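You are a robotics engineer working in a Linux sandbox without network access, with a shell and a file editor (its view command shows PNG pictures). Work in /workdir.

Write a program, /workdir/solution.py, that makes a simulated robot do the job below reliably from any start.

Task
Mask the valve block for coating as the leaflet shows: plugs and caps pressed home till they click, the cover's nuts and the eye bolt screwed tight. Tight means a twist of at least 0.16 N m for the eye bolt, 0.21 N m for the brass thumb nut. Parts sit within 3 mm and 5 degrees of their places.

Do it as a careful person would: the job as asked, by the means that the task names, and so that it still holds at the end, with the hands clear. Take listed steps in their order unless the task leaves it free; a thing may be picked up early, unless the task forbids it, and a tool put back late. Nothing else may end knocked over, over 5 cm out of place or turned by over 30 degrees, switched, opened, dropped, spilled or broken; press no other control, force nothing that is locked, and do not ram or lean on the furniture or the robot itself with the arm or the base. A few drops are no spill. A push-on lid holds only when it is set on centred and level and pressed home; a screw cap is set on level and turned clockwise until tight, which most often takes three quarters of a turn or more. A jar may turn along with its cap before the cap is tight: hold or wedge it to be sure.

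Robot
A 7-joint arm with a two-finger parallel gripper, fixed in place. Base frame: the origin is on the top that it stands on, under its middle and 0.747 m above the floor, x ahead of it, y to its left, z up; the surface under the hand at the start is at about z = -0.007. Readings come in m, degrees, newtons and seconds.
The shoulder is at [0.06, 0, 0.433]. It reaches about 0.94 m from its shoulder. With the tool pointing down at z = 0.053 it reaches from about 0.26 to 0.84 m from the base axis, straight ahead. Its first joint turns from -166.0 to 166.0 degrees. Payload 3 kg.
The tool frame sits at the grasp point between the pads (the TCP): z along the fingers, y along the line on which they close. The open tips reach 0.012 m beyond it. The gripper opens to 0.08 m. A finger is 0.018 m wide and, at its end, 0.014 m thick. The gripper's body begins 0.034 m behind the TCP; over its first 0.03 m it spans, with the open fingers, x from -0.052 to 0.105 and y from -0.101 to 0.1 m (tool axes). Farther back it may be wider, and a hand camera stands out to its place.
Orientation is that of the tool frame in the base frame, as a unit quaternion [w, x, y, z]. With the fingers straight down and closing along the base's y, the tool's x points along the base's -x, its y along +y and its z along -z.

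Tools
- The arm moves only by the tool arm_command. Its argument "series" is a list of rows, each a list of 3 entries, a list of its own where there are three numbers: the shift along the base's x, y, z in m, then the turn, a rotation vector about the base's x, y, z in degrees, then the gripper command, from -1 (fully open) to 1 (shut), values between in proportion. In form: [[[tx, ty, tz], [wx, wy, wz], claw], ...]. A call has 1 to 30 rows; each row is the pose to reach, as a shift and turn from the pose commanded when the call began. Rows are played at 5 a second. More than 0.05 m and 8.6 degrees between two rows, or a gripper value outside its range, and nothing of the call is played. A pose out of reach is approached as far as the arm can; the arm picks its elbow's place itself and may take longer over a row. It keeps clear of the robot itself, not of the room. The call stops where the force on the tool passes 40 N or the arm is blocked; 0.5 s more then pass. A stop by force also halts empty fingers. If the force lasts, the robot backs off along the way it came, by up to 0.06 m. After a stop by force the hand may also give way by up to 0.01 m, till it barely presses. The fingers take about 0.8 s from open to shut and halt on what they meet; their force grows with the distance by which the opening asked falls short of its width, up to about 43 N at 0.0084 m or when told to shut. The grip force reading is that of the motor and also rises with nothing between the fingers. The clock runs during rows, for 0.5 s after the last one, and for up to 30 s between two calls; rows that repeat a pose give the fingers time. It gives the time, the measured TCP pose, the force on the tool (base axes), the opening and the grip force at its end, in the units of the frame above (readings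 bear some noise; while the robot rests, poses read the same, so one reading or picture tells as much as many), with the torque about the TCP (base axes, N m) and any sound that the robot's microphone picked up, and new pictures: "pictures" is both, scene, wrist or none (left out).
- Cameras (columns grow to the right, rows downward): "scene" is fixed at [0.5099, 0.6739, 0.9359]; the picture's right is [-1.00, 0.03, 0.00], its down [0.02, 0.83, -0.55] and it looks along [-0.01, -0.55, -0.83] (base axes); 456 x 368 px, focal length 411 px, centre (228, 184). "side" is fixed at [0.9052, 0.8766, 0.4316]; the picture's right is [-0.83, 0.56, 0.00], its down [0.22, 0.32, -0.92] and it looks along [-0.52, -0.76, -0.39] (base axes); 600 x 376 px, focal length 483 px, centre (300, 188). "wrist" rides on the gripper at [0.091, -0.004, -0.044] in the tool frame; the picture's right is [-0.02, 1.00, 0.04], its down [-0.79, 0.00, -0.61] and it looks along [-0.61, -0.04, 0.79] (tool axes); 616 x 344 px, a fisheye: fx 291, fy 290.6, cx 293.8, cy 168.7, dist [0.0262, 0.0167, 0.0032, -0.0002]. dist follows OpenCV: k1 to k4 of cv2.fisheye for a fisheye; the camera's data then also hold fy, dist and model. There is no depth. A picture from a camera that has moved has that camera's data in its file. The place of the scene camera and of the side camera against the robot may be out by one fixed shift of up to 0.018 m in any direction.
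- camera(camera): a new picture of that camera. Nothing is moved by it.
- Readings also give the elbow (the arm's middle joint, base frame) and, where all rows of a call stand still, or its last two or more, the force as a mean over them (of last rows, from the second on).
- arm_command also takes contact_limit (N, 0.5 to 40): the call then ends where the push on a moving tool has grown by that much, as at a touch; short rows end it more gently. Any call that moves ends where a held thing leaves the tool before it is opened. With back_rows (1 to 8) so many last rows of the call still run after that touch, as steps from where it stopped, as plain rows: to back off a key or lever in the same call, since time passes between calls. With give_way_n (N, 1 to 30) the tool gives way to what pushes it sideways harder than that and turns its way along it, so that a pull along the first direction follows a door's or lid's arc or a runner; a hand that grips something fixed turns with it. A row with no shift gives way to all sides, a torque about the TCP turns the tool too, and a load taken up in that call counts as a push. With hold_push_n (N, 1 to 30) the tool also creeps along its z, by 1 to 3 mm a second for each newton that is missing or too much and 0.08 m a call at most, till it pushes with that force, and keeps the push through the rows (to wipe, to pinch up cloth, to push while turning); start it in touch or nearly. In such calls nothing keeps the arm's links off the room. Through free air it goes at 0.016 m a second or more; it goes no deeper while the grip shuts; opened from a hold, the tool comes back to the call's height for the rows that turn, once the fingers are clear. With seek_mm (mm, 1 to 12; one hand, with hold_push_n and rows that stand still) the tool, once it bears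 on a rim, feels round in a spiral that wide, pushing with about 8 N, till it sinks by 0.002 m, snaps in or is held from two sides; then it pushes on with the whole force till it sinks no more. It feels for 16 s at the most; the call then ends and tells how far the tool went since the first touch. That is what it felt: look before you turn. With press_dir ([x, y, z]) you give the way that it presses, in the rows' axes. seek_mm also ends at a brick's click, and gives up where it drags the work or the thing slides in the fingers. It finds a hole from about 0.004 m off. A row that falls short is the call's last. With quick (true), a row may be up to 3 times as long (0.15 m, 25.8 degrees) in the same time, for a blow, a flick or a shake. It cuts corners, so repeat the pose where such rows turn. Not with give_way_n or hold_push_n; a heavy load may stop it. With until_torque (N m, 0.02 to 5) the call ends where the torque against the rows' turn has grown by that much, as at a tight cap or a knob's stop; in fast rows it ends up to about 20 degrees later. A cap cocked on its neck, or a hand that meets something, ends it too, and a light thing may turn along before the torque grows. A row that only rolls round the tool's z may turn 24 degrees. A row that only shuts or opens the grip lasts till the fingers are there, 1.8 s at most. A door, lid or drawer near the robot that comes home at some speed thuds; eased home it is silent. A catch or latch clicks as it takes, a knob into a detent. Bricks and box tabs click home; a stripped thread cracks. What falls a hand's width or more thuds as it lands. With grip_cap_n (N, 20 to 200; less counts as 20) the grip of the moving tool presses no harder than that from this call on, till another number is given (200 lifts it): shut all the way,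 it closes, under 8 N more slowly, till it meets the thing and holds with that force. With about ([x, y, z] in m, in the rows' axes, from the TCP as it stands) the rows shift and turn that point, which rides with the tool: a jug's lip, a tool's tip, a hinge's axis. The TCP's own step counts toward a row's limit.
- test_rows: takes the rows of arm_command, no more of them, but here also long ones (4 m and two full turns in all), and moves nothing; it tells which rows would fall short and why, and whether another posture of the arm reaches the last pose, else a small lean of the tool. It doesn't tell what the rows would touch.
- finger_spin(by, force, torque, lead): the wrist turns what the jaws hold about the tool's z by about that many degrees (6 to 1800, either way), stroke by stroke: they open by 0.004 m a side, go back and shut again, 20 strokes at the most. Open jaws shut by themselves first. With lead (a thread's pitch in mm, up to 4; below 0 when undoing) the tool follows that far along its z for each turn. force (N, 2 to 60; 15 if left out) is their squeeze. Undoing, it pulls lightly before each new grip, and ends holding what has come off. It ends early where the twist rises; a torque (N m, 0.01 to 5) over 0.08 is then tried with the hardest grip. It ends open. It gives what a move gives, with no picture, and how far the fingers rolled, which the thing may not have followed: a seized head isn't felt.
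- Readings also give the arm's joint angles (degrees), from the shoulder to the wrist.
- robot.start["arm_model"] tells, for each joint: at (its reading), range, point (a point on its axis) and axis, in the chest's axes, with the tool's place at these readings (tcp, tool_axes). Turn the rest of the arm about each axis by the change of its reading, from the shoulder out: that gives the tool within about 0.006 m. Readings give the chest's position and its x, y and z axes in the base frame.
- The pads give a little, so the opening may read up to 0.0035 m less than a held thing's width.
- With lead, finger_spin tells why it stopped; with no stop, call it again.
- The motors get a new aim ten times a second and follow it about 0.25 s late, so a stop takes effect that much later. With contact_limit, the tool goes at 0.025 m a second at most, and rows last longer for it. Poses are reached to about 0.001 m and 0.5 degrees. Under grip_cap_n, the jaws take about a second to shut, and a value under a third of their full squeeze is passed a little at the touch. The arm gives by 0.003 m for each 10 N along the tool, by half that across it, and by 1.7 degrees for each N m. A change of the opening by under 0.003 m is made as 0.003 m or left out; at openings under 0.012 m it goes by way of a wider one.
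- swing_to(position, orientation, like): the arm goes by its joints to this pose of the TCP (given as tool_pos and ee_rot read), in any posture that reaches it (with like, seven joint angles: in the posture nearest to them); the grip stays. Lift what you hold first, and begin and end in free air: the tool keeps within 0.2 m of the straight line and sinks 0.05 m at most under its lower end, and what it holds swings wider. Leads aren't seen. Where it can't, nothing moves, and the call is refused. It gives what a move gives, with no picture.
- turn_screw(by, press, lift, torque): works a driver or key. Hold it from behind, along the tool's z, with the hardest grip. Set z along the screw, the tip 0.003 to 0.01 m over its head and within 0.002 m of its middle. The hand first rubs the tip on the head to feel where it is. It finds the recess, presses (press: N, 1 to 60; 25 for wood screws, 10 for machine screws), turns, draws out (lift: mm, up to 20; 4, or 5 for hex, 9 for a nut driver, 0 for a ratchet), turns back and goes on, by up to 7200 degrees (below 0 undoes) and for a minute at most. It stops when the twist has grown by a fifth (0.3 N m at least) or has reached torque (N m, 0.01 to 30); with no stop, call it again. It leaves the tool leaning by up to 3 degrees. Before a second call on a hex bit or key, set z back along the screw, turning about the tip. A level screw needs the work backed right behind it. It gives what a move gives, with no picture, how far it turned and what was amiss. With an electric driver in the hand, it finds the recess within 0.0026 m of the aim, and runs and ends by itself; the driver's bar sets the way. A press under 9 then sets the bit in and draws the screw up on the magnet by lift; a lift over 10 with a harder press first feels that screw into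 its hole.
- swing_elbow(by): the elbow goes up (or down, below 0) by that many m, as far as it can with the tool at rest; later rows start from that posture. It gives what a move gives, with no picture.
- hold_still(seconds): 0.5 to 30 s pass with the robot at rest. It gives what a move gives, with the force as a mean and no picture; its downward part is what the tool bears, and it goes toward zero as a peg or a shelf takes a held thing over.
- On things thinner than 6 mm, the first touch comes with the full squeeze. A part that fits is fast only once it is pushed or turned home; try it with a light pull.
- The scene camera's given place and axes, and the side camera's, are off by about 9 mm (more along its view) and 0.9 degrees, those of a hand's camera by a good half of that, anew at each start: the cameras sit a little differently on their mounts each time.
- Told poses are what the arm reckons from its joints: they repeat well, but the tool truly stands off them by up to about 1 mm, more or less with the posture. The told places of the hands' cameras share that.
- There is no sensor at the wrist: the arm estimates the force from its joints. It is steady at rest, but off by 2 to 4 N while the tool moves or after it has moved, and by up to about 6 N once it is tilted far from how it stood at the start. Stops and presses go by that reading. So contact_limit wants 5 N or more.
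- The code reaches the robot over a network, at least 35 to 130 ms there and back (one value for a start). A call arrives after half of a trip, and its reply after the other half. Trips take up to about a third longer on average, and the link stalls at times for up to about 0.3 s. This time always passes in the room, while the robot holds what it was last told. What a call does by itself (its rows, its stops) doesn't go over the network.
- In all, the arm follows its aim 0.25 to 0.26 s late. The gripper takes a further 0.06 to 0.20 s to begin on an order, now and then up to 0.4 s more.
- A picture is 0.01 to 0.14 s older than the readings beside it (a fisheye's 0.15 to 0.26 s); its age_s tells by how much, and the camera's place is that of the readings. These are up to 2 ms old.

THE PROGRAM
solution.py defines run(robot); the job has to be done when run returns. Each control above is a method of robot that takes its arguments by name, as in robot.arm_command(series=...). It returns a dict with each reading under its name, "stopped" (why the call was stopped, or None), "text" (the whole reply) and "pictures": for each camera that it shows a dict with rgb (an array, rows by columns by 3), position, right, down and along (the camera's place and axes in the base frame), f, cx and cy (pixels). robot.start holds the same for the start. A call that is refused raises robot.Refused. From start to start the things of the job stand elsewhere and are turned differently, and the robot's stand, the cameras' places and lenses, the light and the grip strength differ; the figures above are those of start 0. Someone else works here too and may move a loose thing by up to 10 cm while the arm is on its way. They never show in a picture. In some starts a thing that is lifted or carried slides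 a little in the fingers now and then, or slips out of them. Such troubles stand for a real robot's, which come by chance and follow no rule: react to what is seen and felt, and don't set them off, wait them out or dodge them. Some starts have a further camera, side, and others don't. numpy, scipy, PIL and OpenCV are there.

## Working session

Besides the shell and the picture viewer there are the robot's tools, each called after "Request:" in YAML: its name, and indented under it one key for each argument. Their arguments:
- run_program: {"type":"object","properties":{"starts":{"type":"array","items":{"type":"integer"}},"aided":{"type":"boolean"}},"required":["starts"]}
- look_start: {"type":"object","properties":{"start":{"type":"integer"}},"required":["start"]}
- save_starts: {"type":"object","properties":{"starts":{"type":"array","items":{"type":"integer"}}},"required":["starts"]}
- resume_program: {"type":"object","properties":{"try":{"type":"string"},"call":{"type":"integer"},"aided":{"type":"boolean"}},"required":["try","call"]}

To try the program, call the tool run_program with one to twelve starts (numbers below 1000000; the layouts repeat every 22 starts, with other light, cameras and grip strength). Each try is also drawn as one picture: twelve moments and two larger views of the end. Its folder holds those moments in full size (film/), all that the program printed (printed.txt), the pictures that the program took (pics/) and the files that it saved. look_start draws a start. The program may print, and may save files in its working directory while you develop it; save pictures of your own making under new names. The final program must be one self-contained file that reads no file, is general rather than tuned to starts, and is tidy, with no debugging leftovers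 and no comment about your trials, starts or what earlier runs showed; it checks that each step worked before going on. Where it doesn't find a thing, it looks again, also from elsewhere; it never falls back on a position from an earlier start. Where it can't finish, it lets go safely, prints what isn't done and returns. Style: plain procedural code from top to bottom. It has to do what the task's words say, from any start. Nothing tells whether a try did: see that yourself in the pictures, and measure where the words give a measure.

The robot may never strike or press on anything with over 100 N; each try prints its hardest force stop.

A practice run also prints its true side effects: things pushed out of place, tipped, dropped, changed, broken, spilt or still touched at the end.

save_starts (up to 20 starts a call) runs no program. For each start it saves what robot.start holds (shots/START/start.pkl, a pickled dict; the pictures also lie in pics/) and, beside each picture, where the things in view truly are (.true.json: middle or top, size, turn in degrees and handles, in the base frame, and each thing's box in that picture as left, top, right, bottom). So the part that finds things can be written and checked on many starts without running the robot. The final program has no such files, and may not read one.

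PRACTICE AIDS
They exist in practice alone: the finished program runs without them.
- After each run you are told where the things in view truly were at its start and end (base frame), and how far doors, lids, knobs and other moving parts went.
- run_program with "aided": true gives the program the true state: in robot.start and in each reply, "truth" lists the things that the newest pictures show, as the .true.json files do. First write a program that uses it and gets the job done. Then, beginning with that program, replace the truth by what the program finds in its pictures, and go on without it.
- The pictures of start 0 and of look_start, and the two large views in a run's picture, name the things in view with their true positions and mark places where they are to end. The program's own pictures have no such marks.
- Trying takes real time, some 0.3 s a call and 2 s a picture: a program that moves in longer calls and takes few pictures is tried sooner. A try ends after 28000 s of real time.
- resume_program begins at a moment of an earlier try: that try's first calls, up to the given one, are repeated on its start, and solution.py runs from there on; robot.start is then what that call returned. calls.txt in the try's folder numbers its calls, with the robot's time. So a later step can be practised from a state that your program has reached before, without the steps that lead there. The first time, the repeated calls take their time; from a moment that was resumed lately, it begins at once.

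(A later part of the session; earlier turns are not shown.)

```bash
cd /workdir && cat src/f_block.py src/g_around.py src/h_parts.py
```

```text
# ---------------------------------------------------------------- the valve block

# The block's frame lies in the middle of its top, x along it and away from the flange.
# All sizes of the kit are for a block 0.26 m long; job.size tells how much larger this one is.
BLOCK = np.array([0.26, 0.119, 0.0389])
HOLES = [('red', 0.0463, 0, 0.0100), ('red', 0.1124, 0, 0.0100),
         ('blue', 0.0132, 0, 0.0071), ('blue', 0.0463, 0.0389, 0.0071), ('blue', 0.0793, -0.0389, 0.0071),
         ('green', 0.0793, 0, 0.005), ('green', 0.0463, -0.0389, 0.005),
         ('eye bolt', -0.0296, 0.0038, 0.0045),
         ('open', -0.0296, -0.0408, 0.0071), ('open', 0.0793, 0.0389, 0.0071)]
HOLE_PLACES = np.array([[x, y, 0] for _, x, y, _ in HOLES])
STUDS = [('cap', x, y, 0.004, 0.0198) for x in (0.0132, 0.1123) for y in (0.0408, -0.0408)]
STUDS += [('nut', -0.0975, y, 0.003, 0.0303) for y in (0.035, -0.035)]
STUD_PLACES = np.array([[x, y, 0] for _, x, y, _, _ in STUDS])
FLANGE = ((-0.119, -0.0486, 0), (-0.0755, 0.0486, 0.0039))
# The kinds of part in the leaflet's order, each with the height of its lower end when set in and when home.
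ORDER = {'red': (-0.009, -0.0112), 'blue': (-0.009, -0.0112), 'green': (-0.009, -0.0112), 'cap': (0.003, 0),
         'cover': (0.005, 0.005), 'nut': (0.026, 0.018), 'eye bolt': (-0.0035, -0.012)}
TIGHT = {'nut': 0.21, 'eye bolt': 0.16}


def list_seats():
    """The places of the parts in their order; `rim` is the height at which a part that misses is stopped."""
    places = [(kind, x, y, 0, number) for number, (kind, x, y, _) in enumerate(HOLES)]
    places += [(kind, x, y, top, None) for kind, x, y, _, top in STUDS]
    places += [('cover', STUDS[-1][1], 0, STUDS[-1][4], None)]
    return [Record(kind=kind, at=np.array([x, y, ORDER[kind][0]]), rim=rim, hole=hole)
            for wanted in ORDER for kind, x, y, rim, hole in places if kind == wanted]


def pattern_sum(image, offsets, step):
    """For each cell of a level grid, the mean of the image at the given offsets from it."""
    cells = np.round(offsets[:, :2] / step).astype(int)
    pad = np.abs(cells).max()
    padded, (rows, columns) = np.pad(image, pad), image.shape
    return sum(padded[pad + y:pad + y + rows, pad + x:pad + x + columns] for x, y in cells) / len(cells)


def find_block(view, middle, reach, filled=(), yaws=range(0, 360, 3)):
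    """The block as a grey slab with its pattern of dark holes: (score, pose, size)."""
    step = 0.003
    grid = level_grid(middle, reach, step)
    log, weight = from_above(view, grid)
    seen = weight > 0
    if seen.mean() < 0.05:
        return 0, pose(), 1
    light, blue = log.mean(-1), blurred(log[..., 2] - log[..., 0], 1)
    dark = seen * np.clip((blurred(light, 3.5) - blurred(light, 1)) / 0.2, 0, 1)
    grey = seen * np.clip((blue - np.percentile(blue[seen], 25) - 0.06) / 0.12, 0, 1)
    holes = HOLE_PLACES[[number not in filled for number in range(len(HOLES))]]
    plain = np.array([[x, y, 0] for x in (-0.058, -0.008) for y in (-0.04, -0.02, 0.02, 0.04)])
    rim = np.array([[x, y, 0] for x in (-1, -0.5, 0, 0.5, 1) for y in (-1, 0, 1) if abs(x) == 1 or y])
    layers = ((dark, holes), (dark, plain), (grey, rim * [0.118, 0.05, 0]), (grey, rim * [0.155, 0.085, 0]))
    best = (0, pose(), 1)
    for size in (0.94, 0.98, 1.02, 1.06, 1.1):
        for yaw in yaws:
            R = turn('z', yaw)
            spots, flat, inside, outside = (pattern_sum(image, size * at @ R.T, step) for image, at in layers)
            score = (spots - flat) * np.maximum(inside - outside, 0)
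            if score.max() > best[0]:
                best = (score.max(), pose(R, grid.reshape(-1, 3)[score.argmax()]), size)
    return best


def peak_offsets(strength):
    """The place (in cells, interpolated) and height of the highest value in each row."""
    rows = np.arange(len(strength))
    at = strength[:, 1:-1].argmax(1) + 1
    before, top, after = (strength[rows, at + k] for k in (-1, 0, 1))
    return at + np.clip(0.5 * (before - after) / np.minimum(before - 2 * top + after, -1e-9), -1, 1), top


def measure_hole(view, middle, radius, search):
    """The middle of a dark round hole in a level face near `middle`, or None where none is seen."""
    pixel = length(middle - view.T[:3, 3]) / view.focal[0]
    light, spokes = np.sqrt(view.rgb.mean(-1)), circle(1, 40)
    if sample(view.free, project(view, middle + spokes * radius * 1.2)).min() < 0.99:
        return None
    trials = level_grid(middle, search, max(pixel * 0.7, search / 10)).reshape(-1, 1, 3)
    outside, inside = (sample(light, project(view, trials + spokes[::2] * (radius + k * pixel))) for k in (1.2, -1.2))
    middle = trials[np.tanh(outside - inside).mean(1).argmax(), 0]
    across = np.arange(-12, 13) * pixel / 4
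    for _ in range(2):
        profiles = sample(light, project(view, middle + spokes[:, None] * (radius + across)[:, None]))
        at, slope = peak_offsets(ndimage.gaussian_filter1d(profiles, 2.5, axis=1, order=1))
        found = across[0] + at * pixel / 4
        design, weight = np.c_[spokes[:, :2], np.ones(len(spokes))], np.clip(slope / 0.06, 0.01, 1)
        misfit = np.zeros(len(spokes))
        for _ in range(5):
            w = weight / (1 + (misfit / (0.5 * pixel)) ** 2)
            fit = np.linalg.lstsq(design * w[:, None], found * w, rcond=None)[0]
            misfit = design @ fit - found
        middle = middle + [fit[0], fit[1], 0]
    round_enough = np.mean((np.abs(misfit) < 0.7 * pixel) & (slope > 0.025)) > 0.7
    return middle if round_enough and abs(fit[2]) < 0.06 * radius + 0.6 * pixel else None


def sight_holes(job, view, search, block):
    """The empty holes that a view shows near where a pose of the block has them: their numbers and pixels."""
    found = {number: measure_hole(view, to_base(block, job.size * HOLE_PLACES[number]), job.size * hole[3], search)
             for number, hole in enumerate(HOLES) if number not in job.filled}
    numbers = [number for number in found if found[number] is not None]
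    return numbers, project(view, np.reshape([found[number] for number in numbers], (-1, 3)))


def calibrate(job, views):
    """Finds from the holes sighted in several views where the block stands, how large it is, and
    how the hand camera truly sits. Gives the typical misfit in pixels."""
    def adopt(p):
        job.camera_fix = pose(turn_by(p[:3]), p[3:6] / 1000)
        job.block, job.size = pose(turn('z', p[6]), p[7:10] / 1000), p[10] / 100
        job.bench = job.block[2, 3] - job.size * BLOCK[2]
        for view in views:
            view.T = view.told @ job.camera_fix

    def misfits(p):
        adopt(p)
        seen = [(project(view, to_base(job.block, job.size * HOLE_PLACES[view.holes])) - view.pixels).ravel()
                for view in views]
        expected = np.r_[p[:3] / 0.6, p[3:6] / 5, (job.bench + 0.005) / 0.008, (job.size - 1.02) / 0.08]
        return np.concatenate(seen + [0.2 * expected])

    start = np.r_[turn_vector(job.camera_fix[:3, :3]), 1000 * job.camera_fix[:3, 3],
                  bearing(job.block[:, 0]), 1000 * job.block[:3, 3], 100 * job.size]
    fit = least_squares(misfits, start, loss='soft_l1', f_scale=0.4)
    fit = least_squares(misfits, fit.x, loss='cauchy', f_scale=0.5)
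    return np.median(np.abs(misfits(fit.x)))


def block_body(job):
    return box(job.block, job.size * BLOCK * [-0.5, -0.5, -1], job.size * BLOCK * [0.5, 0.5, 0])


def block_fittings(job):
    """Boxes around the studs and the flange."""
    corners = [((x - radius, y - radius, 0), (x + radius, y + radius, top)) for _, x, y, radius, top in STUDS]
    return [box(job.block, *job.size * np.array(pair)) for pair in corners + [FLANGE]]


# ---------------------------------------------------------------- the leaflet and the parts' holder

LEAFLET = np.array([0.40, 0.295])
LEAFLET_SLOPE = 55
HOLDER = np.array([0.164, 0.091, 0.021])


def polish(score, start, steps, rounds=200):
    """The values near `start` with the highest score, and that score."""
    start, steps = np.array(start, float), np.array(steps, float)
    simplex = np.vstack([np.zeros(len(start)), np.eye(len(start))])
    fit = minimize(lambda p: -score(start + p * steps), simplex[0], method='Nelder-Mead',
                   options=dict(initial_simplex=simplex, maxfev=rounds, xatol=0.03, fatol=np.inf))
    return start + fit.x * steps, -fit.fun


def find_leaflet(job, views):
    """The leaflet as a light, sloping card on the darker bench: (score, the space that it takes)."""
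    maps = [np.dstack([blurred(cv2.dilate(view.log[..., 1:].mean(-1), np.ones((3, 3))), 1.5) * view.free,
                       view.free]) for view in views]
    edge = [(x, 0, 0, -1) for x in np.linspace(-0.46, 0.46, 8)]
    edge += [(x, y, 2 * x, 0) for x in (-0.5, 0.5) for y in (0.06, 0.17, 0.3, 0.5)]
    edge = np.array(edge)

    def contrast(x, y, yaw, size, band):
        flat = edge[:, :2] * LEAFLET * size + np.array([-band, band])[:, None, None] * edge[:, 2:]
        points = flat @ (turn('z', yaw) @ turn('x', LEAFLET_SLOPE))[:, :2].T
        points = points + np.stack([x, y, 0 * x + job.bench], -1)[..., None, None, :]
        total, count = 0, 0.5
        for view, image in zip(views, maps):
            light, free = np.moveaxis(sample(image, project(view, points)), -1, 0)
            seen = free.min(-2) > 0.99
            total = total + seen * np.tanh((light[..., 0, :] - light[..., 1, :]) / 0.7)
            count = count + seen
        sides = (total / count).reshape(np.shape(x) + (4, 4)).mean(-1)
        return (sides.mean(-1) + sides.min(-1)) / 2

    x, y, _ = level_grid(to_base(job.block, (0, 0.15, 0)), 0.4, 0.02).reshape(-1, 3).T
    trials = [(bearing(job.block[:, 0]) + yaw, size) for yaw in range(-72, 73, 6) for size in (0.98, 1.07, 1.16)]
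    scores = np.array([contrast(x, y, yaw, size, 0.02) for yaw, size in trials])
    k, i = np.unravel_index(scores.argmax(), scores.shape)
    found = [x[i], y[i], *trials[k]]
    for band in (0.016, 0.008):
        found, score = polish(lambda p: contrast(*p, band), found, [0.008, 0.008, 2, 0.03])
    width, height = LEAFLET * found[3]
    face = pose(turn('z', found[2]) @ turn('x', LEAFLET_SLOPE), (found[0], found[1], job.bench))
    return score, box(face, (-width / 2, 0, -0.12), (width / 2, height, 0))


def hidden_by(view, solids, grow):
    return outline_mask(view, [box_skin(solid, 0.05) for solid in solids
                               if angle_between(view.T[:3, 2], solid.T[:3, 3] - view.T[:3, 3]) < 85], grow)


def edge_slopes(view, grid, free):
    """How the picture's colour changes over a level grid: the products xx, xy, yy and a weight."""
    pixels = project(view, grid)
    log, weight = from_above(view, grid)
    log = blurred(log + 1.5 * tint(log), 0.7)
    gy, gx = np.gradient(log, axis=(0, 1))
    weight = np.sqrt(weight) * grown(sample(free, pixels) > 0.99, -2)
    return (gx * gx).mean(-1), (gx * gy).mean(-1), (gy * gy).mean(-1), weight


def find_holder(job, views):
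    """The wooden holder, on any of its faces, by the four edges of its top: (score, its box)."""
    step, yaws = 0.003, np.arange(0, 180, 3)
    frees = [view.free * ~hidden_by(view, [block_body(job), job.leaflet, STAND[0]], 2) for view in views]
    best = (0, None)
    for order in ((0, 1, 2), (0, 2, 1), (1, 2, 0)):
        long, wide, high = job.size * HOLDER[list(order)]
        grid = level_grid(np.r_[to_base(job.block, (0.12, 0, 0))[:2], job.bench + high], 0.45, step)
        slopes = [edge_slopes(view, grid, free) for view, free in zip(views, frees)]
        weights = sum(slope[3] for slope in slopes) + 0.5
        edges = {}
        for yaw in yaws:
            c, s = np.float32(turn('z', yaw)[:2, 0])
            edges[yaw] = 0.1 / weights
            for xx, xy, yy, weight in slopes:
                across = c * c * xx + 2 * c * s * xy + s * s * yy
                edges[yaw] += weight / weights * across / (across + 8 * (xx + yy - across) + 0.025 ** 2)
        along = np.linspace(-0.44, 0.44, 12)[:, None]
        for yaw in yaws:
            x, y, _ = turn('z', yaw).T
            sides = [pattern_sum(edges[yaw], end * long * x + along[::2] * wide * y, step) for end in (-0.5, 0.5)]
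            sides += [pattern_sum(edges[(yaw + 90) % 180], end * wide * y + along * long * x, step)
                      for end in (-0.5, 0.5)]
            score = (sides[0] * sides[1]) ** 0.2 * (sides[2] * sides[3]) ** 0.3
            if score.max() > best[0]:
                top = pose(turn('z', yaw), grid.reshape(-1, 3)[score.argmax()])
                best = (score.max(), box(top, (-long / 2, -wide / 2, -high), (long / 2, wide / 2, 0)))
    return best


# ---------------------------------------------------------------- the parts

def lathe(*rings):
    """A convex round piece from its rings, each as radius and height in mm."""
    return np.vstack([circle(radius, 24) + UP * height for radius, height in rings]) / 1000


def plug(colour, tip, stem, flange, lying):
    pieces = [lathe((tip, 0), (stem - 0.4, 3), (stem, 12)), lathe((flange, 12), (flange, 15)),
              lathe((5.5, 15), (5.5, 33))]
    return Record(colour=colour, pieces=pieces, tilts=lying + (0, 180))


def ring_pieces(radius, thickness, height):
    section = circle(thickness, 10) + [radius, 0, 0]
    return [(np.vstack([section @ turn('y', a), section @ turn('y', a + 20)]) + UP * height) / 1000
            for a in range(0, 360, 20)]


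# A part's frame has z along its axis as fitted, from its lowest point. It can rest at the given
# tilts of that axis from the upright; it then leans about its x.
KINDS = {
    'red': plug('red', 6.5, 9.3, 12.5, (90, 111, 72)),
    'blue': plug('blue', 4.2, 6.5, 9.5, (102.5, 72)),
    'green': plug('green', 2.2, 4.4, 7.5, (96, 72)),
    'cap': Record(colour='yellow', tilts=(90, 0, 180), pieces=[lathe((7.7, 0), (7.7, 23.3), (6, 25))]),
    'nut': Record(colour='yellow', tilts=(0, 90, 180),
                  pieces=[lathe((8, 0), (8, 5)), lathe((12.6, 5), (12.6, 17))]),
    'eye bolt': Record(colour='grey', tilts=(101,), pieces=[
        lathe((3.4, 0), (3.4, 12)), lathe((9.5, 12), (9.5, 16)), *ring_pieces(12.3, 4.2, 32.5)]),
    'cover': Record(colour='grey', tilts=(0,),
                    pieces=[box_skin(box(pose(), (-0.022, -0.05, 0), (0.022, 0.05, 0.013)), 0.013)]),
}
HUES = {'red': (1.0, -0.2), 'blue': (-0.42, 0.47), 'green': (-0.54, -0.47), 'yellow': (0.28, -1.08),
        'grey': (0.04, 0.01)}
# The areas in square mm that the parts may show to a camera. From afar, a nut passes for a cap.
AREAS = {'red': (280, 1400), 'blue': (120, 900), 'green': (110, 900), 'cap': (130, 1300),
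         'eye bolt': (300, 1600), 'cover': (2200, 6500)}
SURROUND = np.vstack([circle(0.06), circle(0.08)])


def shape(job, kind):
    return [job.size * piece for piece in KINDS[kind].pieces]


def height_of(job, kind):
    return np.vstack(shape(job, kind))[:, 2].max()


def is_fitted(job, part):
    return part.seat is not None and part.seat not in job.seats


def part_boxes(job, part):
    if part.T is None:
        reach = 0.056 if part.kind == 'cover' else 0.028 if part.kind == 'eye bolt' else 0.017
        return [box(pose(at=part.at), (-reach, -reach, -0.01), (reach, reach, 0.018))]
    pieces = shape(job, part.kind)
    pieces = pieces[:2] + [np.vstack(pieces[2:])] if len(pieces) > 3 else pieces
    return [box(part.T, piece.min(0), piece.max(0)) for piece in pieces]


def hue_of(log):
    """Red and blue against green."""
    return log[..., ::2] - log[..., 1:2]


def colour_share(job, hue, colour, ground):
    """About 1 where a hue is that colour's, and 0 or less where it is the ground's or another part's."""
    own = np.array(job.hues[colour])
    others = [ground] + [other for name, other in job.hues.items() if name != colour]
    return np.min([(hue - other) @ (own - other) / length(own - other) ** 2 for other in others], 0)


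def learn_ground(job, views):
    """The hues of the bench and of the block in this light."""
    rim = to_base(job.block, circle(1, 60) * [0.19, 0.12, 0] - UP * BLOCK[2])
    top = to_base(job.block, circle(1, 30) * [0.06, 0.05, 0])
    for name, points in (('bench', rim), ('grey', top)):
        seen = [hue_of(sample(view.log, project(view, points)))[sample(view.free, project(view, points)) > 0.99]
                for view in views]
        job.hues[name] = np.median(np.vstack(seen), 0)


def floor_under(job, point):
    """The height of the face that a thing at this point would lie on."""
    for solid in (block_body(job), job.holder):
        if solid and np.all(np.abs(to_local(solid.T, point)[:2]) < solid.half[:2]):
            return solid.T[2, 3] + solid.half[2]
    return job.bench


def on_block(job, point):
    return bool(np.all(np.abs(to_local(job.block, point)[:2]) < job.size * BLOCK[:2] / 2))


def covered_by(job, view, parts):
    """The pixels that parts cover, with a margin of about 2 mm."""
    margin = 0.002 * np.vstack([circle(1, 6), UP, -UP])[:, None]
    return outline_mask(view, [(to_base(part.T, piece[::2]) + margin).reshape(-1, 3)
                               for part in parts for piece in shape(job, part.kind)
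                               if angle_between(view.T[:3, 2], part.at - view.T[:3, 3]) < 70], 1)


def spot_parts(job, view, free):
    """Patches of the parts' colours and sizes in a view: (kind, middle, hue)."""
    hue, found = hue_of(view.log), []
    masks = {colour: colour_share(job, hue, colour, job.hues['bench']) > 0.5 for colour in HUES}
    coloured = masks['red'] | masks['blue'] | masks['green'] | masks['yellow']
    masks['grey'] = grown(grown(masks['grey'] & ~grown(coloured, 2), 2), -2)
    block = hidden_by(view, [block_body(job), *block_fittings(job)], 2)
    ground = (length(hue - job.hues['bench']) < 0.17) | block | hidden_by(view, [job.holder], 2)
    inner = grown(np.pad(free[1:-1, 1:-1], 1), -1)
    free = free & ~covered_by(job, view, [part for part in job.parts if part.seat])
    for colour, mask in masks.items():
        mask = mask & free & ~block if colour == 'grey' else mask & free
        count, labels, stats, middles = cv2.connectedComponentsWithStats(mask.astype(np.uint8))
        cut = np.bincount(labels[~inner], minlength=count)
        compact = length(stats[:, 2:4]) ** 2 < 9 * stats[:, 4]
        for i in np.flatnonzero((stats[:, 4] > 20) & (cut < 4) & compact):
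            for level in (job.block[2, 3], job.holder.T[2, 3] + job.holder.half[2], job.bench):
                at = on_level(view, middles[i], level + 0.01)
                if floor_under(job, at) >= level - 1e-6:
                    break
            area = stats[i, 4] * (1000 * length(view.T[:3, 3] - at) / view.focal[0] / job.size) ** 2
            kinds = [kind for kind, (least, most) in AREAS.items()
                     if KINDS[kind].colour == colour and least < area < most]
            if kinds and well_seen(view, at):
                around = sample(np.float32(np.dstack([ground & free, free])), project(view, at + SURROUND))
                if around[:, 0].sum() > 0.6 * around[:, 1].sum():
                    found.append((kinds[0], at, np.median(hue[labels == i], 0)))
    return found


def well_seen(view, point):
    sight = view.T[:3, 3] - point
    return length(sight) < 0.72 and angle_between(sight, UP) < 58 and length(point[:2]) < 1.02


def update_parts(job, view):
    """Notes where a view shows loose parts, and forgets those that it shows to be gone."""
    free = (view.free > 0.5) & ~hidden_by(view, [job.leaflet, *STAND[:3]], 3)
    unseen = [part for part in job.parts if not part.seat]
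    for kind, at, hue in spot_parts(job, view, free):
        alike = [part for part in unseen if length((part.at - at)[:2]) < 0.022
                 and (part.kind == kind or (part.kind, kind) == ('nut', 'cap'))]
        if alike:
            part = min(alike, key=lambda other: length(other.at - at))
            unseen = [other for other in unseen if other is not part]
            if part.T is None or length((part.at - at)[:2]) > 0.012:
                part.at, part.T = (part.at + at) / 2, None
            part.trust = min(part.trust + 1, 4)
        else:
            job.parts.append(Record(kind=kind, at=at, T=None, hue=hue, trust=1, seat=None,
                                    misses=0, failures=0, turned=0))
    screens = [block_body(job), job.holder]
    for part in unseen:
        reach = 0.06 if part.kind == 'cover' else 0.03
        whole = sample(np.float32(free), project(view, part.at + circle(reach, 12))).min() > 0.99
        if whole and well_seen(view, part.at) and in_sight(view.T[:3, 3], part.at, screens):
            part.trust -= 1
    job.parts = [part for part in job.parts if part.trust > 0]
```

```bash
cd /workdir && cat src/i_fit.py src/j_survey.py src/k_grasp.py
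```

```text
# ---------------------------------------------------------------- a part's pose from its outline

def close_up(view, middle, reach, half=110):
    """The part of a view around a point, as a camera without distortion would take it."""
    sight = middle - view.T[:3, 3]
    crop = Record(T=pose(turn_onto(view.T[:3, 2], sight) @ view.T[:3, :3], view.T[:3, 3]), fisheye=None,
                  focal=np.full(2, half * length(sight) / reach), centre=np.full(2, half - 0.5))
    pixels = np.stack(np.meshgrid(np.arange(2 * half), np.arange(2 * half)), -1)
    source = project(view, view.T[:3, 3] + rays(crop, pixels))
    crop.rgb, crop.log = sample(view.rgb, source), sample(view.log, source)
    crop.free = sample(view.free, source) > 0.99
    return crop


def part_crop(job, view, kind, middle):
    """A close-up with a vote for each pixel: 1 where it shows such a part, -1 where it does not."""
    colour = KINDS[kind].colour
    crop = close_up(view, middle, {'cover': 0.085, 'eye bolt': 0.045}.get(kind, 0.033))
    for solid in (block_body(job), job.holder):
        sides = np.trunc(np.clip(to_local(solid.T, [middle, view.T[:3, 3]]) / solid.half, -1, 1))
        if sides[0].any() and (colour == 'grey' or not np.any(sides[0] * sides[1] > 0)):
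            crop.free &= ~hidden_by(crop, [solid], 2)
    crop.free &= ~covered_by(job, crop, [part for part in job.parts if is_fitted(job, part) and part.kind != 'cover'])
    hue = hue_of(crop.log)
    if crop.free.mean() < 0.1:
        share = np.zeros(crop.free.shape)
    elif colour == 'grey':
        share = grey_share(job, crop, kind)
    else:
        share = colour_share(job, hue, colour, job.hues['bench'])
        share /= np.clip(np.percentile(share[crop.free], 97), 0.8, 2)
    crop.votes = np.float32(np.clip((share - 0.42) * 6, -1, 1) * crop.free)
    return crop


def grey_share(job, crop, kind):
    """How much each pixel differs from the ground around it, towards grey or, for metal, in light."""
    hue, light = hue_of(crop.log), crop.log.mean(-1)
    ground = np.median(hue[crop.free], 0)
    share = colour_share(job, hue, 'grey', ground)
    share /= np.clip(np.percentile(share[crop.free], 97 if kind == 'eye bolt' else 92), 0.6, 2)
    if kind == 'eye bolt':
        share += 0.5 * np.clip(light - np.median(light[crop.free]), -1, 0.6)
    return share


def silhouette(crop, pieces, T):
    local = to_local(crop.T, to_base(T, np.vstack(pieces)))
    pixels = np.round(16 * (crop.centre + crop.focal * local[:, :2] / local[:, 2:])).astype(np.int32)
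    mask = np.zeros(crop.free.shape, np.uint8)
    for corners in np.split(pixels, np.cumsum([len(piece) for piece in pieces])[:-1]):
        cv2.fillConvexPoly(mask, cv2.convexHull(corners), 1, shift=4)
    return mask


def overlap(crops, pieces, T):
    """How well the outline at a pose agrees with the votes, from 0 to 1."""
    common, joint = 0, 1.0
    for crop in crops:
        mask = silhouette(crop, pieces, T)
        yes, no = np.array(cv2.mean(crop.split_votes, mask)[:2]) * cv2.countNonZero(mask)
        common, joint = common + yes, joint + crop.all_for + no
    return common / joint


def keep_patch(crop, middle):
    """Drops the votes for all but the large patch nearest to a point; gives that patch's middle pixel."""
    count, labels, stats, middles = cv2.connectedComponentsWithStats(np.uint8(grown(crop.votes > 0, 3)))
    away = length(middles - project(crop, middle))
    best = np.argmax(np.r_[0.1, stats[1:, 4] / (1 + (away[1:] / 40) ** 2)])
    crop.votes[(labels != best) & (crop.votes > 0)] = 0
    crop.split_votes = np.dstack([np.maximum(crop.votes, 0), np.maximum(-crop.votes, 0)])
    crop.all_for = crop.split_votes[..., 0].sum()
    return middles[best]


def resting_pose(job, kind, x, y, yaw, tilt, floor):
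    """The pose of a part that rests on a floor with its middle over x, y."""
    R = turn('z', yaw) @ turn('x', tilt)
    middle = R[:, 2] * height_of(job, kind) / 2
    return pose(R, (x - middle[0], y - middle[1], floor - (np.vstack(shape(job, kind)) @ R[2]).min()))


def middle_of(job, kind, T):
    return to_base(T, UP * height_of(job, kind) / 2)


def fit_resting(job, views, kind, near):
    """The ways in which a part may rest near a point, or stand in an open seat: a list of (overlap, pose)."""
    pieces, floor = shape(job, kind), floor_under(job, near)
    crops = [part_crop(job, view, kind, near) for view in views]
    pixels = [keep_patch(crop, near) for crop in crops]
    seen = on_level(crops[0], pixels[0], floor + 0.009)
    starts = []
    for tilt in KINDS[kind].tilts:
        span = 180 if kind == 'cover' else 360 if tilt % 180 else 1
        trials = []
        for yaw in range(0, span, 10):
            T = resting_pose(job, kind, seen[0], seen[1], yaw, tilt, floor)
            rows, columns = np.nonzero(silhouette(crops[0], pieces, T))
            if len(rows):
                x, y, _ = 2 * seen - on_level(crops[0], [columns.mean(), rows.mean()], seen[2])
                trials.append((overlap(crops, pieces, resting_pose(job, kind, x, y, yaw, tilt, floor)), x, y, yaw, tilt))
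        trials.sort(reverse=True)
        starts += trials[:1] + [trial for trial in trials if abs(wrapped(trial[3] - trials[0][3])) > 120][:1]
    fits = []
    for _, x, y, yaw, tilt in sorted(starts, reverse=True)[:4]:
        found, score = polish(lambda p: overlap(crops, pieces, resting_pose(job, kind, *p, tilt, floor)),
                              [x, y, yaw], [0.001, 0.001, 5], 90)
        fits.append((score, resting_pose(job, kind, *found, tilt, floor)))
    for seat in job.seats:
        T = seat_pose(job, seat)
        if seat.kind == kind and length((T[:3, 3] - near)[:2]) < 0.015:
            showing = [np.maximum(piece, [-1, -1, job.block[2, 3] - T[2, 3]]) for piece in pieces]
            fits.append((overlap(crops, showing, T) + 0.04, T))
    return fits or [(0, pose(at=near))]


def outline_match(crop, mask):
    """The share of a mask's outline along which a close-up shows an edge."""
    my, mx = np.gradient(blurred(np.float32(mask), 1))
    rim = (np.hypot(mx, my) > 0.2) & crop.free
    nx, ny = unit(np.c_[mx[rim], my[rim]]).T[..., None]
    gy, gx = (slope[rim] for slope in np.gradient(blurred(crop.log, 1.5), axis=(0, 1)))
    across, along = length(gx * nx + gy * ny) ** 2, length(gx * ny - gy * nx) ** 2
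    return np.sum(across / (across + 3 * along + 0.03 ** 2)) / (len(across) + 10)


def refit(job, view, kind, placed, steps):
    """The best overlap and its three values p, for a part that is at about placed(p = 0).
    The overlap is None where most of the part is hidden."""
    middle, pieces = middle_of(job, kind, placed(np.zeros(3))), shape(job, kind)
    crop = part_crop(job, view, kind, middle)
    if np.mean(crop.free[silhouette(crop, pieces, placed(np.zeros(3))) > 0]) < 0.5:
        return None, np.zeros(3)
    keep_patch(crop, middle)
    found, score = polish(lambda p: overlap([crop], pieces, placed(p)), np.zeros(3), steps, 90)
    return score, found


# ---------------------------------------------------------------- getting to know the bench

def new_job(robot):
    start = robot.start
    job = Record(robot=robot, limits=np.array(start['arm_model']['range'], float), claw=-1.0,
                 hues=dict(HUES), seats=list_seats(), filled=set(), failed_postures=[],
                 held=None, in_hand=None, clicked=False, deadline=3600, chance=np.random.default_rng(0))
    take_readings(job, start)
    job.aim, job.goal = job.tool, job.q
    job.mount = inverse(job.tool) @ make_view(start['pictures']['wrist']).told
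    scene = make_view(start['pictures']['scene'])
    job.middle = turn('z', bearing(on_level(scene, scene.centre, 0))) @ [0.45, 0, 0]
    job.room = ConvexHull([(-0.08, 0), (-0.08, 0.09), (0.06, 0), (0.06, 0.09)])
    extend_room(job, [circle(0.1) + job.middle, circle(0.05) + job.tool[:3, 3]])
    return job


def locate_block(job):
    """Looks over the bench from high up until the block is seen."""
    best = 0.35
    for side, far in ((0, 1), (25, 1.1), (-25, 1.1), (0, 1.4), (55, 1), (-55, 1)):
        spot = turn('z', side) @ job.middle * [far, far, 1]
        score, block, size = find_block(look_at(job, spot, 0.48), spot + UP * BLOCK[2], 0.42)
        if score > best:
            best, job.block, job.size = score, block, size
        if best > 0.7:
            break
    if job.block is None:
        raise Trouble('the valve block is not to be seen')
    job.middle = to_base(job.block, (0, -0.08, 0))
    extend_room(job, to_base(job.block, circle(1) * [0.22, 0.2, 0] + [0, -0.08, 0]))


def overview(job, x, y, side=(0, 0, 1), distance=0.46):
    """A look from high up at a place on the bench, given in the block's frame."""
    spot = to_base(job.block, (x, y, -BLOCK[2]))
    spot[:2] *= max(1, 0.33 / length(spot[:2]))
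    return look_at(job, spot, distance, job.block[:3, :3] @ side)


def measure_block(job, views):
    """Looks closely at the block from several sides, to fix its place and the camera's seat."""
    views = list(views)
    facing = bearing(job.block[:3, 3])
    for turned, side in ((75, (0, 0, 1)), (60, (0.4, 0.5, 1)), (0, (0.7, 0, 1)), (0, (-0.4, 0, 1)),
                         (-60, (0.4, -0.5, 1)), (-75, (0, 0, 1))):
        view = look_at(job, to_base(job.block, (0.03, 0, 0)), 0.19, turn('z', facing) @ side, facing + turned)
        view.holes, view.pixels = sight_holes(job, view, 0.008, job.block)
        views.append(view)
        calibrate(job, views)
    for view in views:
        view.holes, view.pixels = sight_holes(job, view, 0.002, job.block)
    if calibrate(job, views) > 0.6 or sum(len(view.holes) for view in views[-6:]) < 20:
        raise Trouble('the holes of the block do not fit its pattern')
    job.calibrated = True
    return views


def look_over_block(job, distance=0.21, side=UP):
    across = bearing(job.block[:, 1])
    facing = bearing(job.block[:, 3]) + wrapped(across - bearing(job.block[:, 3]), 180)
    return look_at(job, to_base(job.block, (0.025, 0, 0)), distance, job.block[:3, :3] @ side, facing)


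def set_lookout(job):
    """Notes a pose above the block and where the holes appear from it. In later looks from
    the same pose, the small errors of arm and camera drop out."""
    view = look_over_block(job)
    numbers, pixels = sight_holes(job, view, 0.002, job.block)
    job.lookout = Record(T=job.aim, q=job.q, block=job.block, places=job.size * HOLE_PLACES)
    job.lookout.places[numbers] = to_local(job.block, on_level(view, pixels, job.block[2, 3]))


def block_by_holes(job, view, guess, search):
    """The block's pose from the empty holes in one view, or None if they are too few or disagree."""
    numbers, pixels = sight_holes(job, view, search, guess)
    known, seen = job.lookout.places[numbers], on_level(view, pixels, guess[2, 3])
    while len(known) > 1 and np.ptp(known[:, 0]) > 0.07:
        a, b = known - known.mean(0), seen - seen.mean(0)
        R = turn('z', bearing([np.sum(a * b), np.cross(a, b)[:, 2].sum()]))
        misfits = length(a @ R.T - b)
        if misfits.max() < 0.0007:
            return pose(R, seen.mean(0) - R @ known.mean(0))
        known, seen = known[misfits < misfits.max()], seen[misfits < misfits.max()]
    return None


def place_block(job, block):
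    """Takes note of a new pose of the block, with all that is in it."""
    change, job.block = block @ inverse(job.block), block
    for part in job.parts:
        if part.seat:
            part.T, part.at = change @ part.T, to_base(change, part.at)


def check_block(job):
    """Looks whether the block has slid, and whether anything lies on it."""
    travel(job, job.lookout.T, job.lookout.q)
    view = look(job)
    block = block_by_holes(job, view, job.block, 0.004)
    yaws = bearing(job.block[:, 0]) + np.arange(-45, 46, 3)
    for place in ((0.3,), (0.25, (0, -0.3, 1)), (0.22, (0.3, 0, 1)), (0.4,)):
        if block is None:
            view = look_over_block(job, *place)
            block = block_by_holes(job, view, find_block(view, job.block[:3, 3], 0.3, job.filled, yaws)[1], 0.008)
    if block is None:
        raise Trouble('the holes of the block are not to be seen')
    place_block(job, block)
    update_parts(job, view)
    if length((block - job.lookout.block)[:3, 3]) > 0.02:
        set_lookout(job)


def survey(job):
    """Finds the block, the leaflet, the holder and the parts."""
    vars(job).update(camera_fix=pose(), calibrated=False, bench=-0.005, block=None, leaflet=None, holder=None, parts=[])
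    locate_block(job)
    views = [overview(job, *place) for place in (
        (-0.3, -0.08), (-0.12, 0.12, (0, -0.35, 1)), (0, -0.12), (0.12, 0.12, (0, -0.35, 1)),
        (0.33, 0.03), (0.25, -0.15))]
    for view in views:
        score, block, _ = find_block(view, job.block[:3, 3], 0.2)
        same = score > 0.3 and length((block - job.block)[:3, 3]) < 0.04
        view.holes, view.pixels = sight_holes(job, view, 0.008, block) if same else ([], np.zeros((0, 2)))
    calibrate(job, views)
    for x in (-0.25, 0.25, 0):
        score, leaflet = find_leaflet(job, views)
        if score > 0.33:
            break
        views.append(overview(job, x, 0.2, (0, -0.5, 1), 0.55))
    else:
        raise Trouble('the leaflet is not to be seen')
    job.leaflet = leaflet
    for place in ((0.25, -0.05, (-0.3, -0.3, 1)), (0, -0.2), (-0.25, -0.1)):
        score, job.holder = find_holder(job, views)
        if score > 0.45:
            break
        views.append(overview(job, *place))
    views = measure_block(job, views)
    job.holder = find_holder(job, views[:-6])[1]
    learn_ground(job, views)
    for view in views:
        blank_hand(view, job.mount @ job.camera_fix, FULL_OPENING, 8)
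        update_parts(job, view)
    known = np.vstack([part.at for part in job.parts if part.trust > 1] + [box_skin(block_body(job), 1)])
    job.worktop, job.first_block = ConvexHull(known[:, :2]), job.block
    extend_room(job, known)
    set_lookout(job)


# ---------------------------------------------------------------- choosing grasps

HOVER = 0.04
PLAY = 0.016


def grip_width(job, kind):
    return job.size * {'cap': 0.0154, 'nut': 0.0265, 'eye bolt': 0.034, 'cover': 0.044}.get(kind, 0.011)


def tilt_of(T):
    return angle_between(T[:3, 2], UP)


def grasp(job, kind, slant, spin=0):
    """The tool's pose in a part's frame: the fingers come in at `slant` to its axis and close across it,
    with the camera on the side of the part's lower end."""
    ahead = TIP * np.cos(np.radians(slant)) + 0.009 * abs(np.sin(np.radians(slant)))
    height = {'cap': 0.008 + ahead, 'nut': 0.003 + ahead, 'cover': 0.002 + ahead,
              'eye bolt': job.size * 0.0325 + 0.002}.get(kind, job.size * 0.015 + 0.0015 + ahead)
    return pose(turn('z', spin - 90) @ turn('y', 180 - slant), UP * height)


def off_floor(job, T, opening):
    """A grasp, raised if the fingertips would meet the face below."""
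    tips = to_base(T, [(x, y, TIP) for x in (-0.009, 0.009) for y in (-0.014 - opening / 2, 0.014 + opening / 2)])
    return shifted(T, UP * max(floor_under(job, T[:3, 3]) + 0.001 - tips[:, 2].min(), 0))


def hand_gaps(job, solids, poses, openings):
    """The least gap that the hand leaves as it sinks into each of the poses; -1 where it is out of reach."""
    gaps = np.full(len(poses), -1.0)
    for i in np.unique(postures(job, poses)[0]):
        gaps[i] = hand_clearance(job, poses[i], openings[i], solids)
        for rise in (HOVER, HOVER / 2) if gaps[i] > -0.005 else ():
            gaps[i] = min(gaps[i], hand_clearance(job, shifted(poses[i], UP * rise), openings[i], solids))
    return gaps


def from_overhead(job, part, poses, opening, costs=0):
    """Yields those of the poses that the hand can sink into from above, the roomiest and easiest first."""
    poses = np.reshape(poses, (-1, 4, 4))
    openings = np.zeros(len(poses)) + opening
    gaps = hand_gaps(job, obstacles(job, part), poses, openings)
    usable = np.flatnonzero(gaps > 0.0008)
    for way in reachable(job, poses[usable], (costs + 0.002 / np.maximum(gaps, 1e-4))[usable]):
        way.index = usable[way.index]
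        way.opening, way.above = openings[way.index], shifted(way.T, UP * HOVER)
        way.q = nearest_posture(job, way.above, way.q)
        if way.q is not None:
            yield way


def first(ways):
    return next(ways, None)


def seat_pose(job, seat):
    return job.block @ pose(at=job.size * seat.at)


def way_to_seat(job, part, seat, in_hand):
    """The best tool pose that has a part in its seat, when it is held like that, or None."""
    spins = np.arange(0, 360, 180 if part.kind == 'cover' else 7.5)
    poses = seat_pose(job, seat) @ pose(turn('z', spins)) @ inverse(in_hand)
    return first(from_overhead(job, part, poses, grip_width(job, part.kind) + PLAY / 2))


def needs_turning(kind, T):
    """Whether a part has to be turned over on the bench first. Caps and nuts are fitted from upright."""
    return tilt_of(T) > (20 if kind in ('cap', 'nut') else 150)


def opening_for(job, kind, T):
    return grip_width(job, kind) + PLAY + 0.01 * (tilt_of(T) > 150)


def turning_grasps(job, kind, T):
    """Grasps that slant so far that the hand can tip a part towards upright, and their costs."""
    lying, found = tilt_of(T) < 150, []
    at = to_base(T, UP * (0.0175 if lying else 0.008))
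    for pitch, cost in ((-52, 0), (-45, 0.3), (30, 0), (23, 0.5)):
        for heading in [90 * np.sign(pitch)] if lying else range(0, 360, 30):
            tool = pose(tool_turn(bearing(T[:, 0]) + heading, pitch), at)
            found.append((inverse(T) @ off_floor(job, tool, opening_for(job, kind, T)), cost))
    return found


def fitting_grasps(job, part, T, seat):
    """The grasps (in its frame) by which a part that lies at T could go to its seat, or be turned
    over if it needs that, and their costs."""
    tilt, opening, found = tilt_of(T), opening_for(job, part.kind, T), []
    if needs_turning(part.kind, T):
        return turning_grasps(job, part.kind, T)
    if tilt < 20:
        spins = range(0, 360, 180 if part.kind in ('cover', 'eye bolt') else 30)
        for slant in (0, -20, 20, -40):
            way = way_to_seat(job, part, seat, inverse(grasp(job, part.kind, slant)))
            found += [(grasp(job, part.kind, slant, spin), way.cost + abs(slant) / 10) for spin in spins if way]
    else:
        for pitch in (35, 42, 48, 53):
            held = grasp(job, part.kind, tilt - pitch)
            held[1, 3] = (off_floor(job, T @ held, opening) - T @ held)[2, 3] / T[2, 1]
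            way = way_to_seat(job, part, seat, inverse(held))
            found += [(held, way.cost)] if way else []
    return found


def way_to_fit(job, part, seat):
    """The best way to take a part by one of its fitting grasps, or None."""
    grasps = fitting_grasps(job, part, part.T, seat)
    return first(from_overhead(job, part, [part.T @ held for held, _ in grasps],
                               opening_for(job, part.kind, part.T), np.array([cost for _, cost in grasps])))


def shifting_grip(job, part, corners, skew, pitch, lean, offset):
    """A grip on a part that is only to be laid elsewhere: the tool's pose, the opening and the cost.
    `skew` is its heading against the part's length, `offset` its place along that heading, from -1 to 1."""
    heading, lying = bearing(part.T[:, 0]) - 90 + skew, 20 < tilt_of(part.T) < 150
    askew = abs(wrapped(skew, 180)) if lying or part.kind == 'cover' else 0
    at, (along, across, _) = part.at, turn('z', heading).T
    if askew < 20 and part.kind not in ('cap', 'nut', 'cover') and tilt_of(part.T) < 150:
        at = to_base(part.T, UP * job.size * (0.0325 if part.kind == 'eye bolt' else 0.026))
    reach = 0.035 if part.kind == 'cover' and askew < 40 else 0.014 if lying and askew < 20 else 0.008
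    at = at + offset * reach * along
    between = np.r_[0, (corners[np.abs((corners - at) @ along) < 0.016] - at) @ across]
    at, opening = at + across * (between.max() + between.min()) / 2, np.ptp(between) + 0.008 + abs(lean) / 5000
    cost = abs(pitch) / 60 + (abs(lean) + min(askew, 110 - askew)) / 15 + 2 * offset ** 2
    T = off_floor(job, pose(tool_turn(heading, pitch, lean), at), opening)
    return T, opening, cost if opening < FULL_OPENING else np.inf


def way_to_shift(job, part):
    """The best way to take a part just to lay it elsewhere, or None. Square grips are tried first,
    then others, and last such as lie close to the roomiest of these."""
    corners, pitches = to_base(part.T, np.vstack(shape(job, part.kind))), (-53, -45, -30, -15, 0, 10, 20, 30)
    trials = np.array(list(product((0, 180), pitches, (0, -10, 10), [0])))
    for stage in range(6):
        grips = [(trial, *shifting_grip(job, part, corners, *trial)) for trial in trials]
        trials, poses, openings, costs = map(np.array, zip(*(grip for grip in grips if grip[3] < np.inf)))
        way = first(from_overhead(job, part, poses, openings, costs))
        if way and (stage or way.cost < 3.5):
            return way
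        if stage:
            roomiest = trials[np.argsort(-hand_gaps(job, obstacles(job, part), poses, openings))[:25]]
            trials = job.chance.normal(np.repeat(roomiest, 30, 0), [5, 4, 4, 0.25])
            trials[:, 2:] = np.clip(trials[:, 2:], [-14, -1], [14, 1])
        else:
            trials = np.array(list(product(range(0, 360, 15), pitches, (0, -10, 10), (0, -0.5, 0.5, -1, 1))))
    return None


def righted(job):
    """The tool's turn that has the held part as nearly upright as the bench allows."""
    turns = tool_turn(0, np.arange(-60, 45))
    load = np.vstack([to_base(job.in_hand, np.vstack(shape(job, job.held.kind))), FINGER_SKIN])
    turns = turns[(turns[:, 2] @ HAND_SKIN.T).min(1) > (turns[:, 2] @ load.T).min(1) + 0.005]
    return turns[np.argmax(turns[:, 2] @ job.in_hand[:3, 2])]


def free_spots(job, part):
    """Places on the bench with room around them, the handiest first."""
    grid = level_grid(np.r_[job.middle[:2], job.bench], 0.42, 0.02).reshape(-1, 3)
    gaps = [box_distance(solid, grid + UP * rise) for solid in obstacles(job, part) for rise in (0.01, 0.08)]
    gap = np.min(gaps + [depth_inside(job.worktop, grid) + 0.045], 0)
    cost = 0.1 / np.maximum(gap, 1e-3) + ((length(grid[:, :2]) - 0.52) / 0.22) ** 2
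    spots = []
    for i in np.argsort(cost):
        if gap[i] > height_of(job, part.kind) and len(spots) < 18 and all(length(grid[i] - spot) > 0.05 for spot in spots):
            spots.append(grid[i])
    return spots


def way_to_lay(job, seat=None):
    """Where to lay the held part down; if a seat is given, so that it can be fitted from there."""
    part, opening = job.held, job.opening + PLAY
    load = to_base(job.in_hand, np.vstack(shape(job, part.kind)))
    height = 0.0005 - (np.vstack([load, finger_skin(opening)]) @ job.rest_turn[2]).min()
    turns, spots = turn('z', np.arange(0, 360, 20)) @ job.rest_turn, free_spots(job, part)
    lays = [pose(turns, spot + UP * height) for spot in spots]
    grasps = fitting_grasps(job, part, lays[0][0] @ job.in_hand, seat)[:4] if seat and lays else []
    for k in range(0, len(lays) if grasps else 0, 3):
        some = np.vstack(lays[k:k + 3])
        picks = [T @ job.in_hand @ held for T in some for held, _ in grasps]
        costs = np.tile([cost for _, cost in grasps], len(some))
        for pick in from_overhead(job, part, picks, opening, costs):
            way = first(from_overhead(job, part, some[pick.index // len(grasps)], opening))
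            if way:
                return way
    for poses in lays:
        way = first(from_overhead(job, part, poses, opening))
        if way:
            return way
    raise Trouble('there is no free place on the bench')
```

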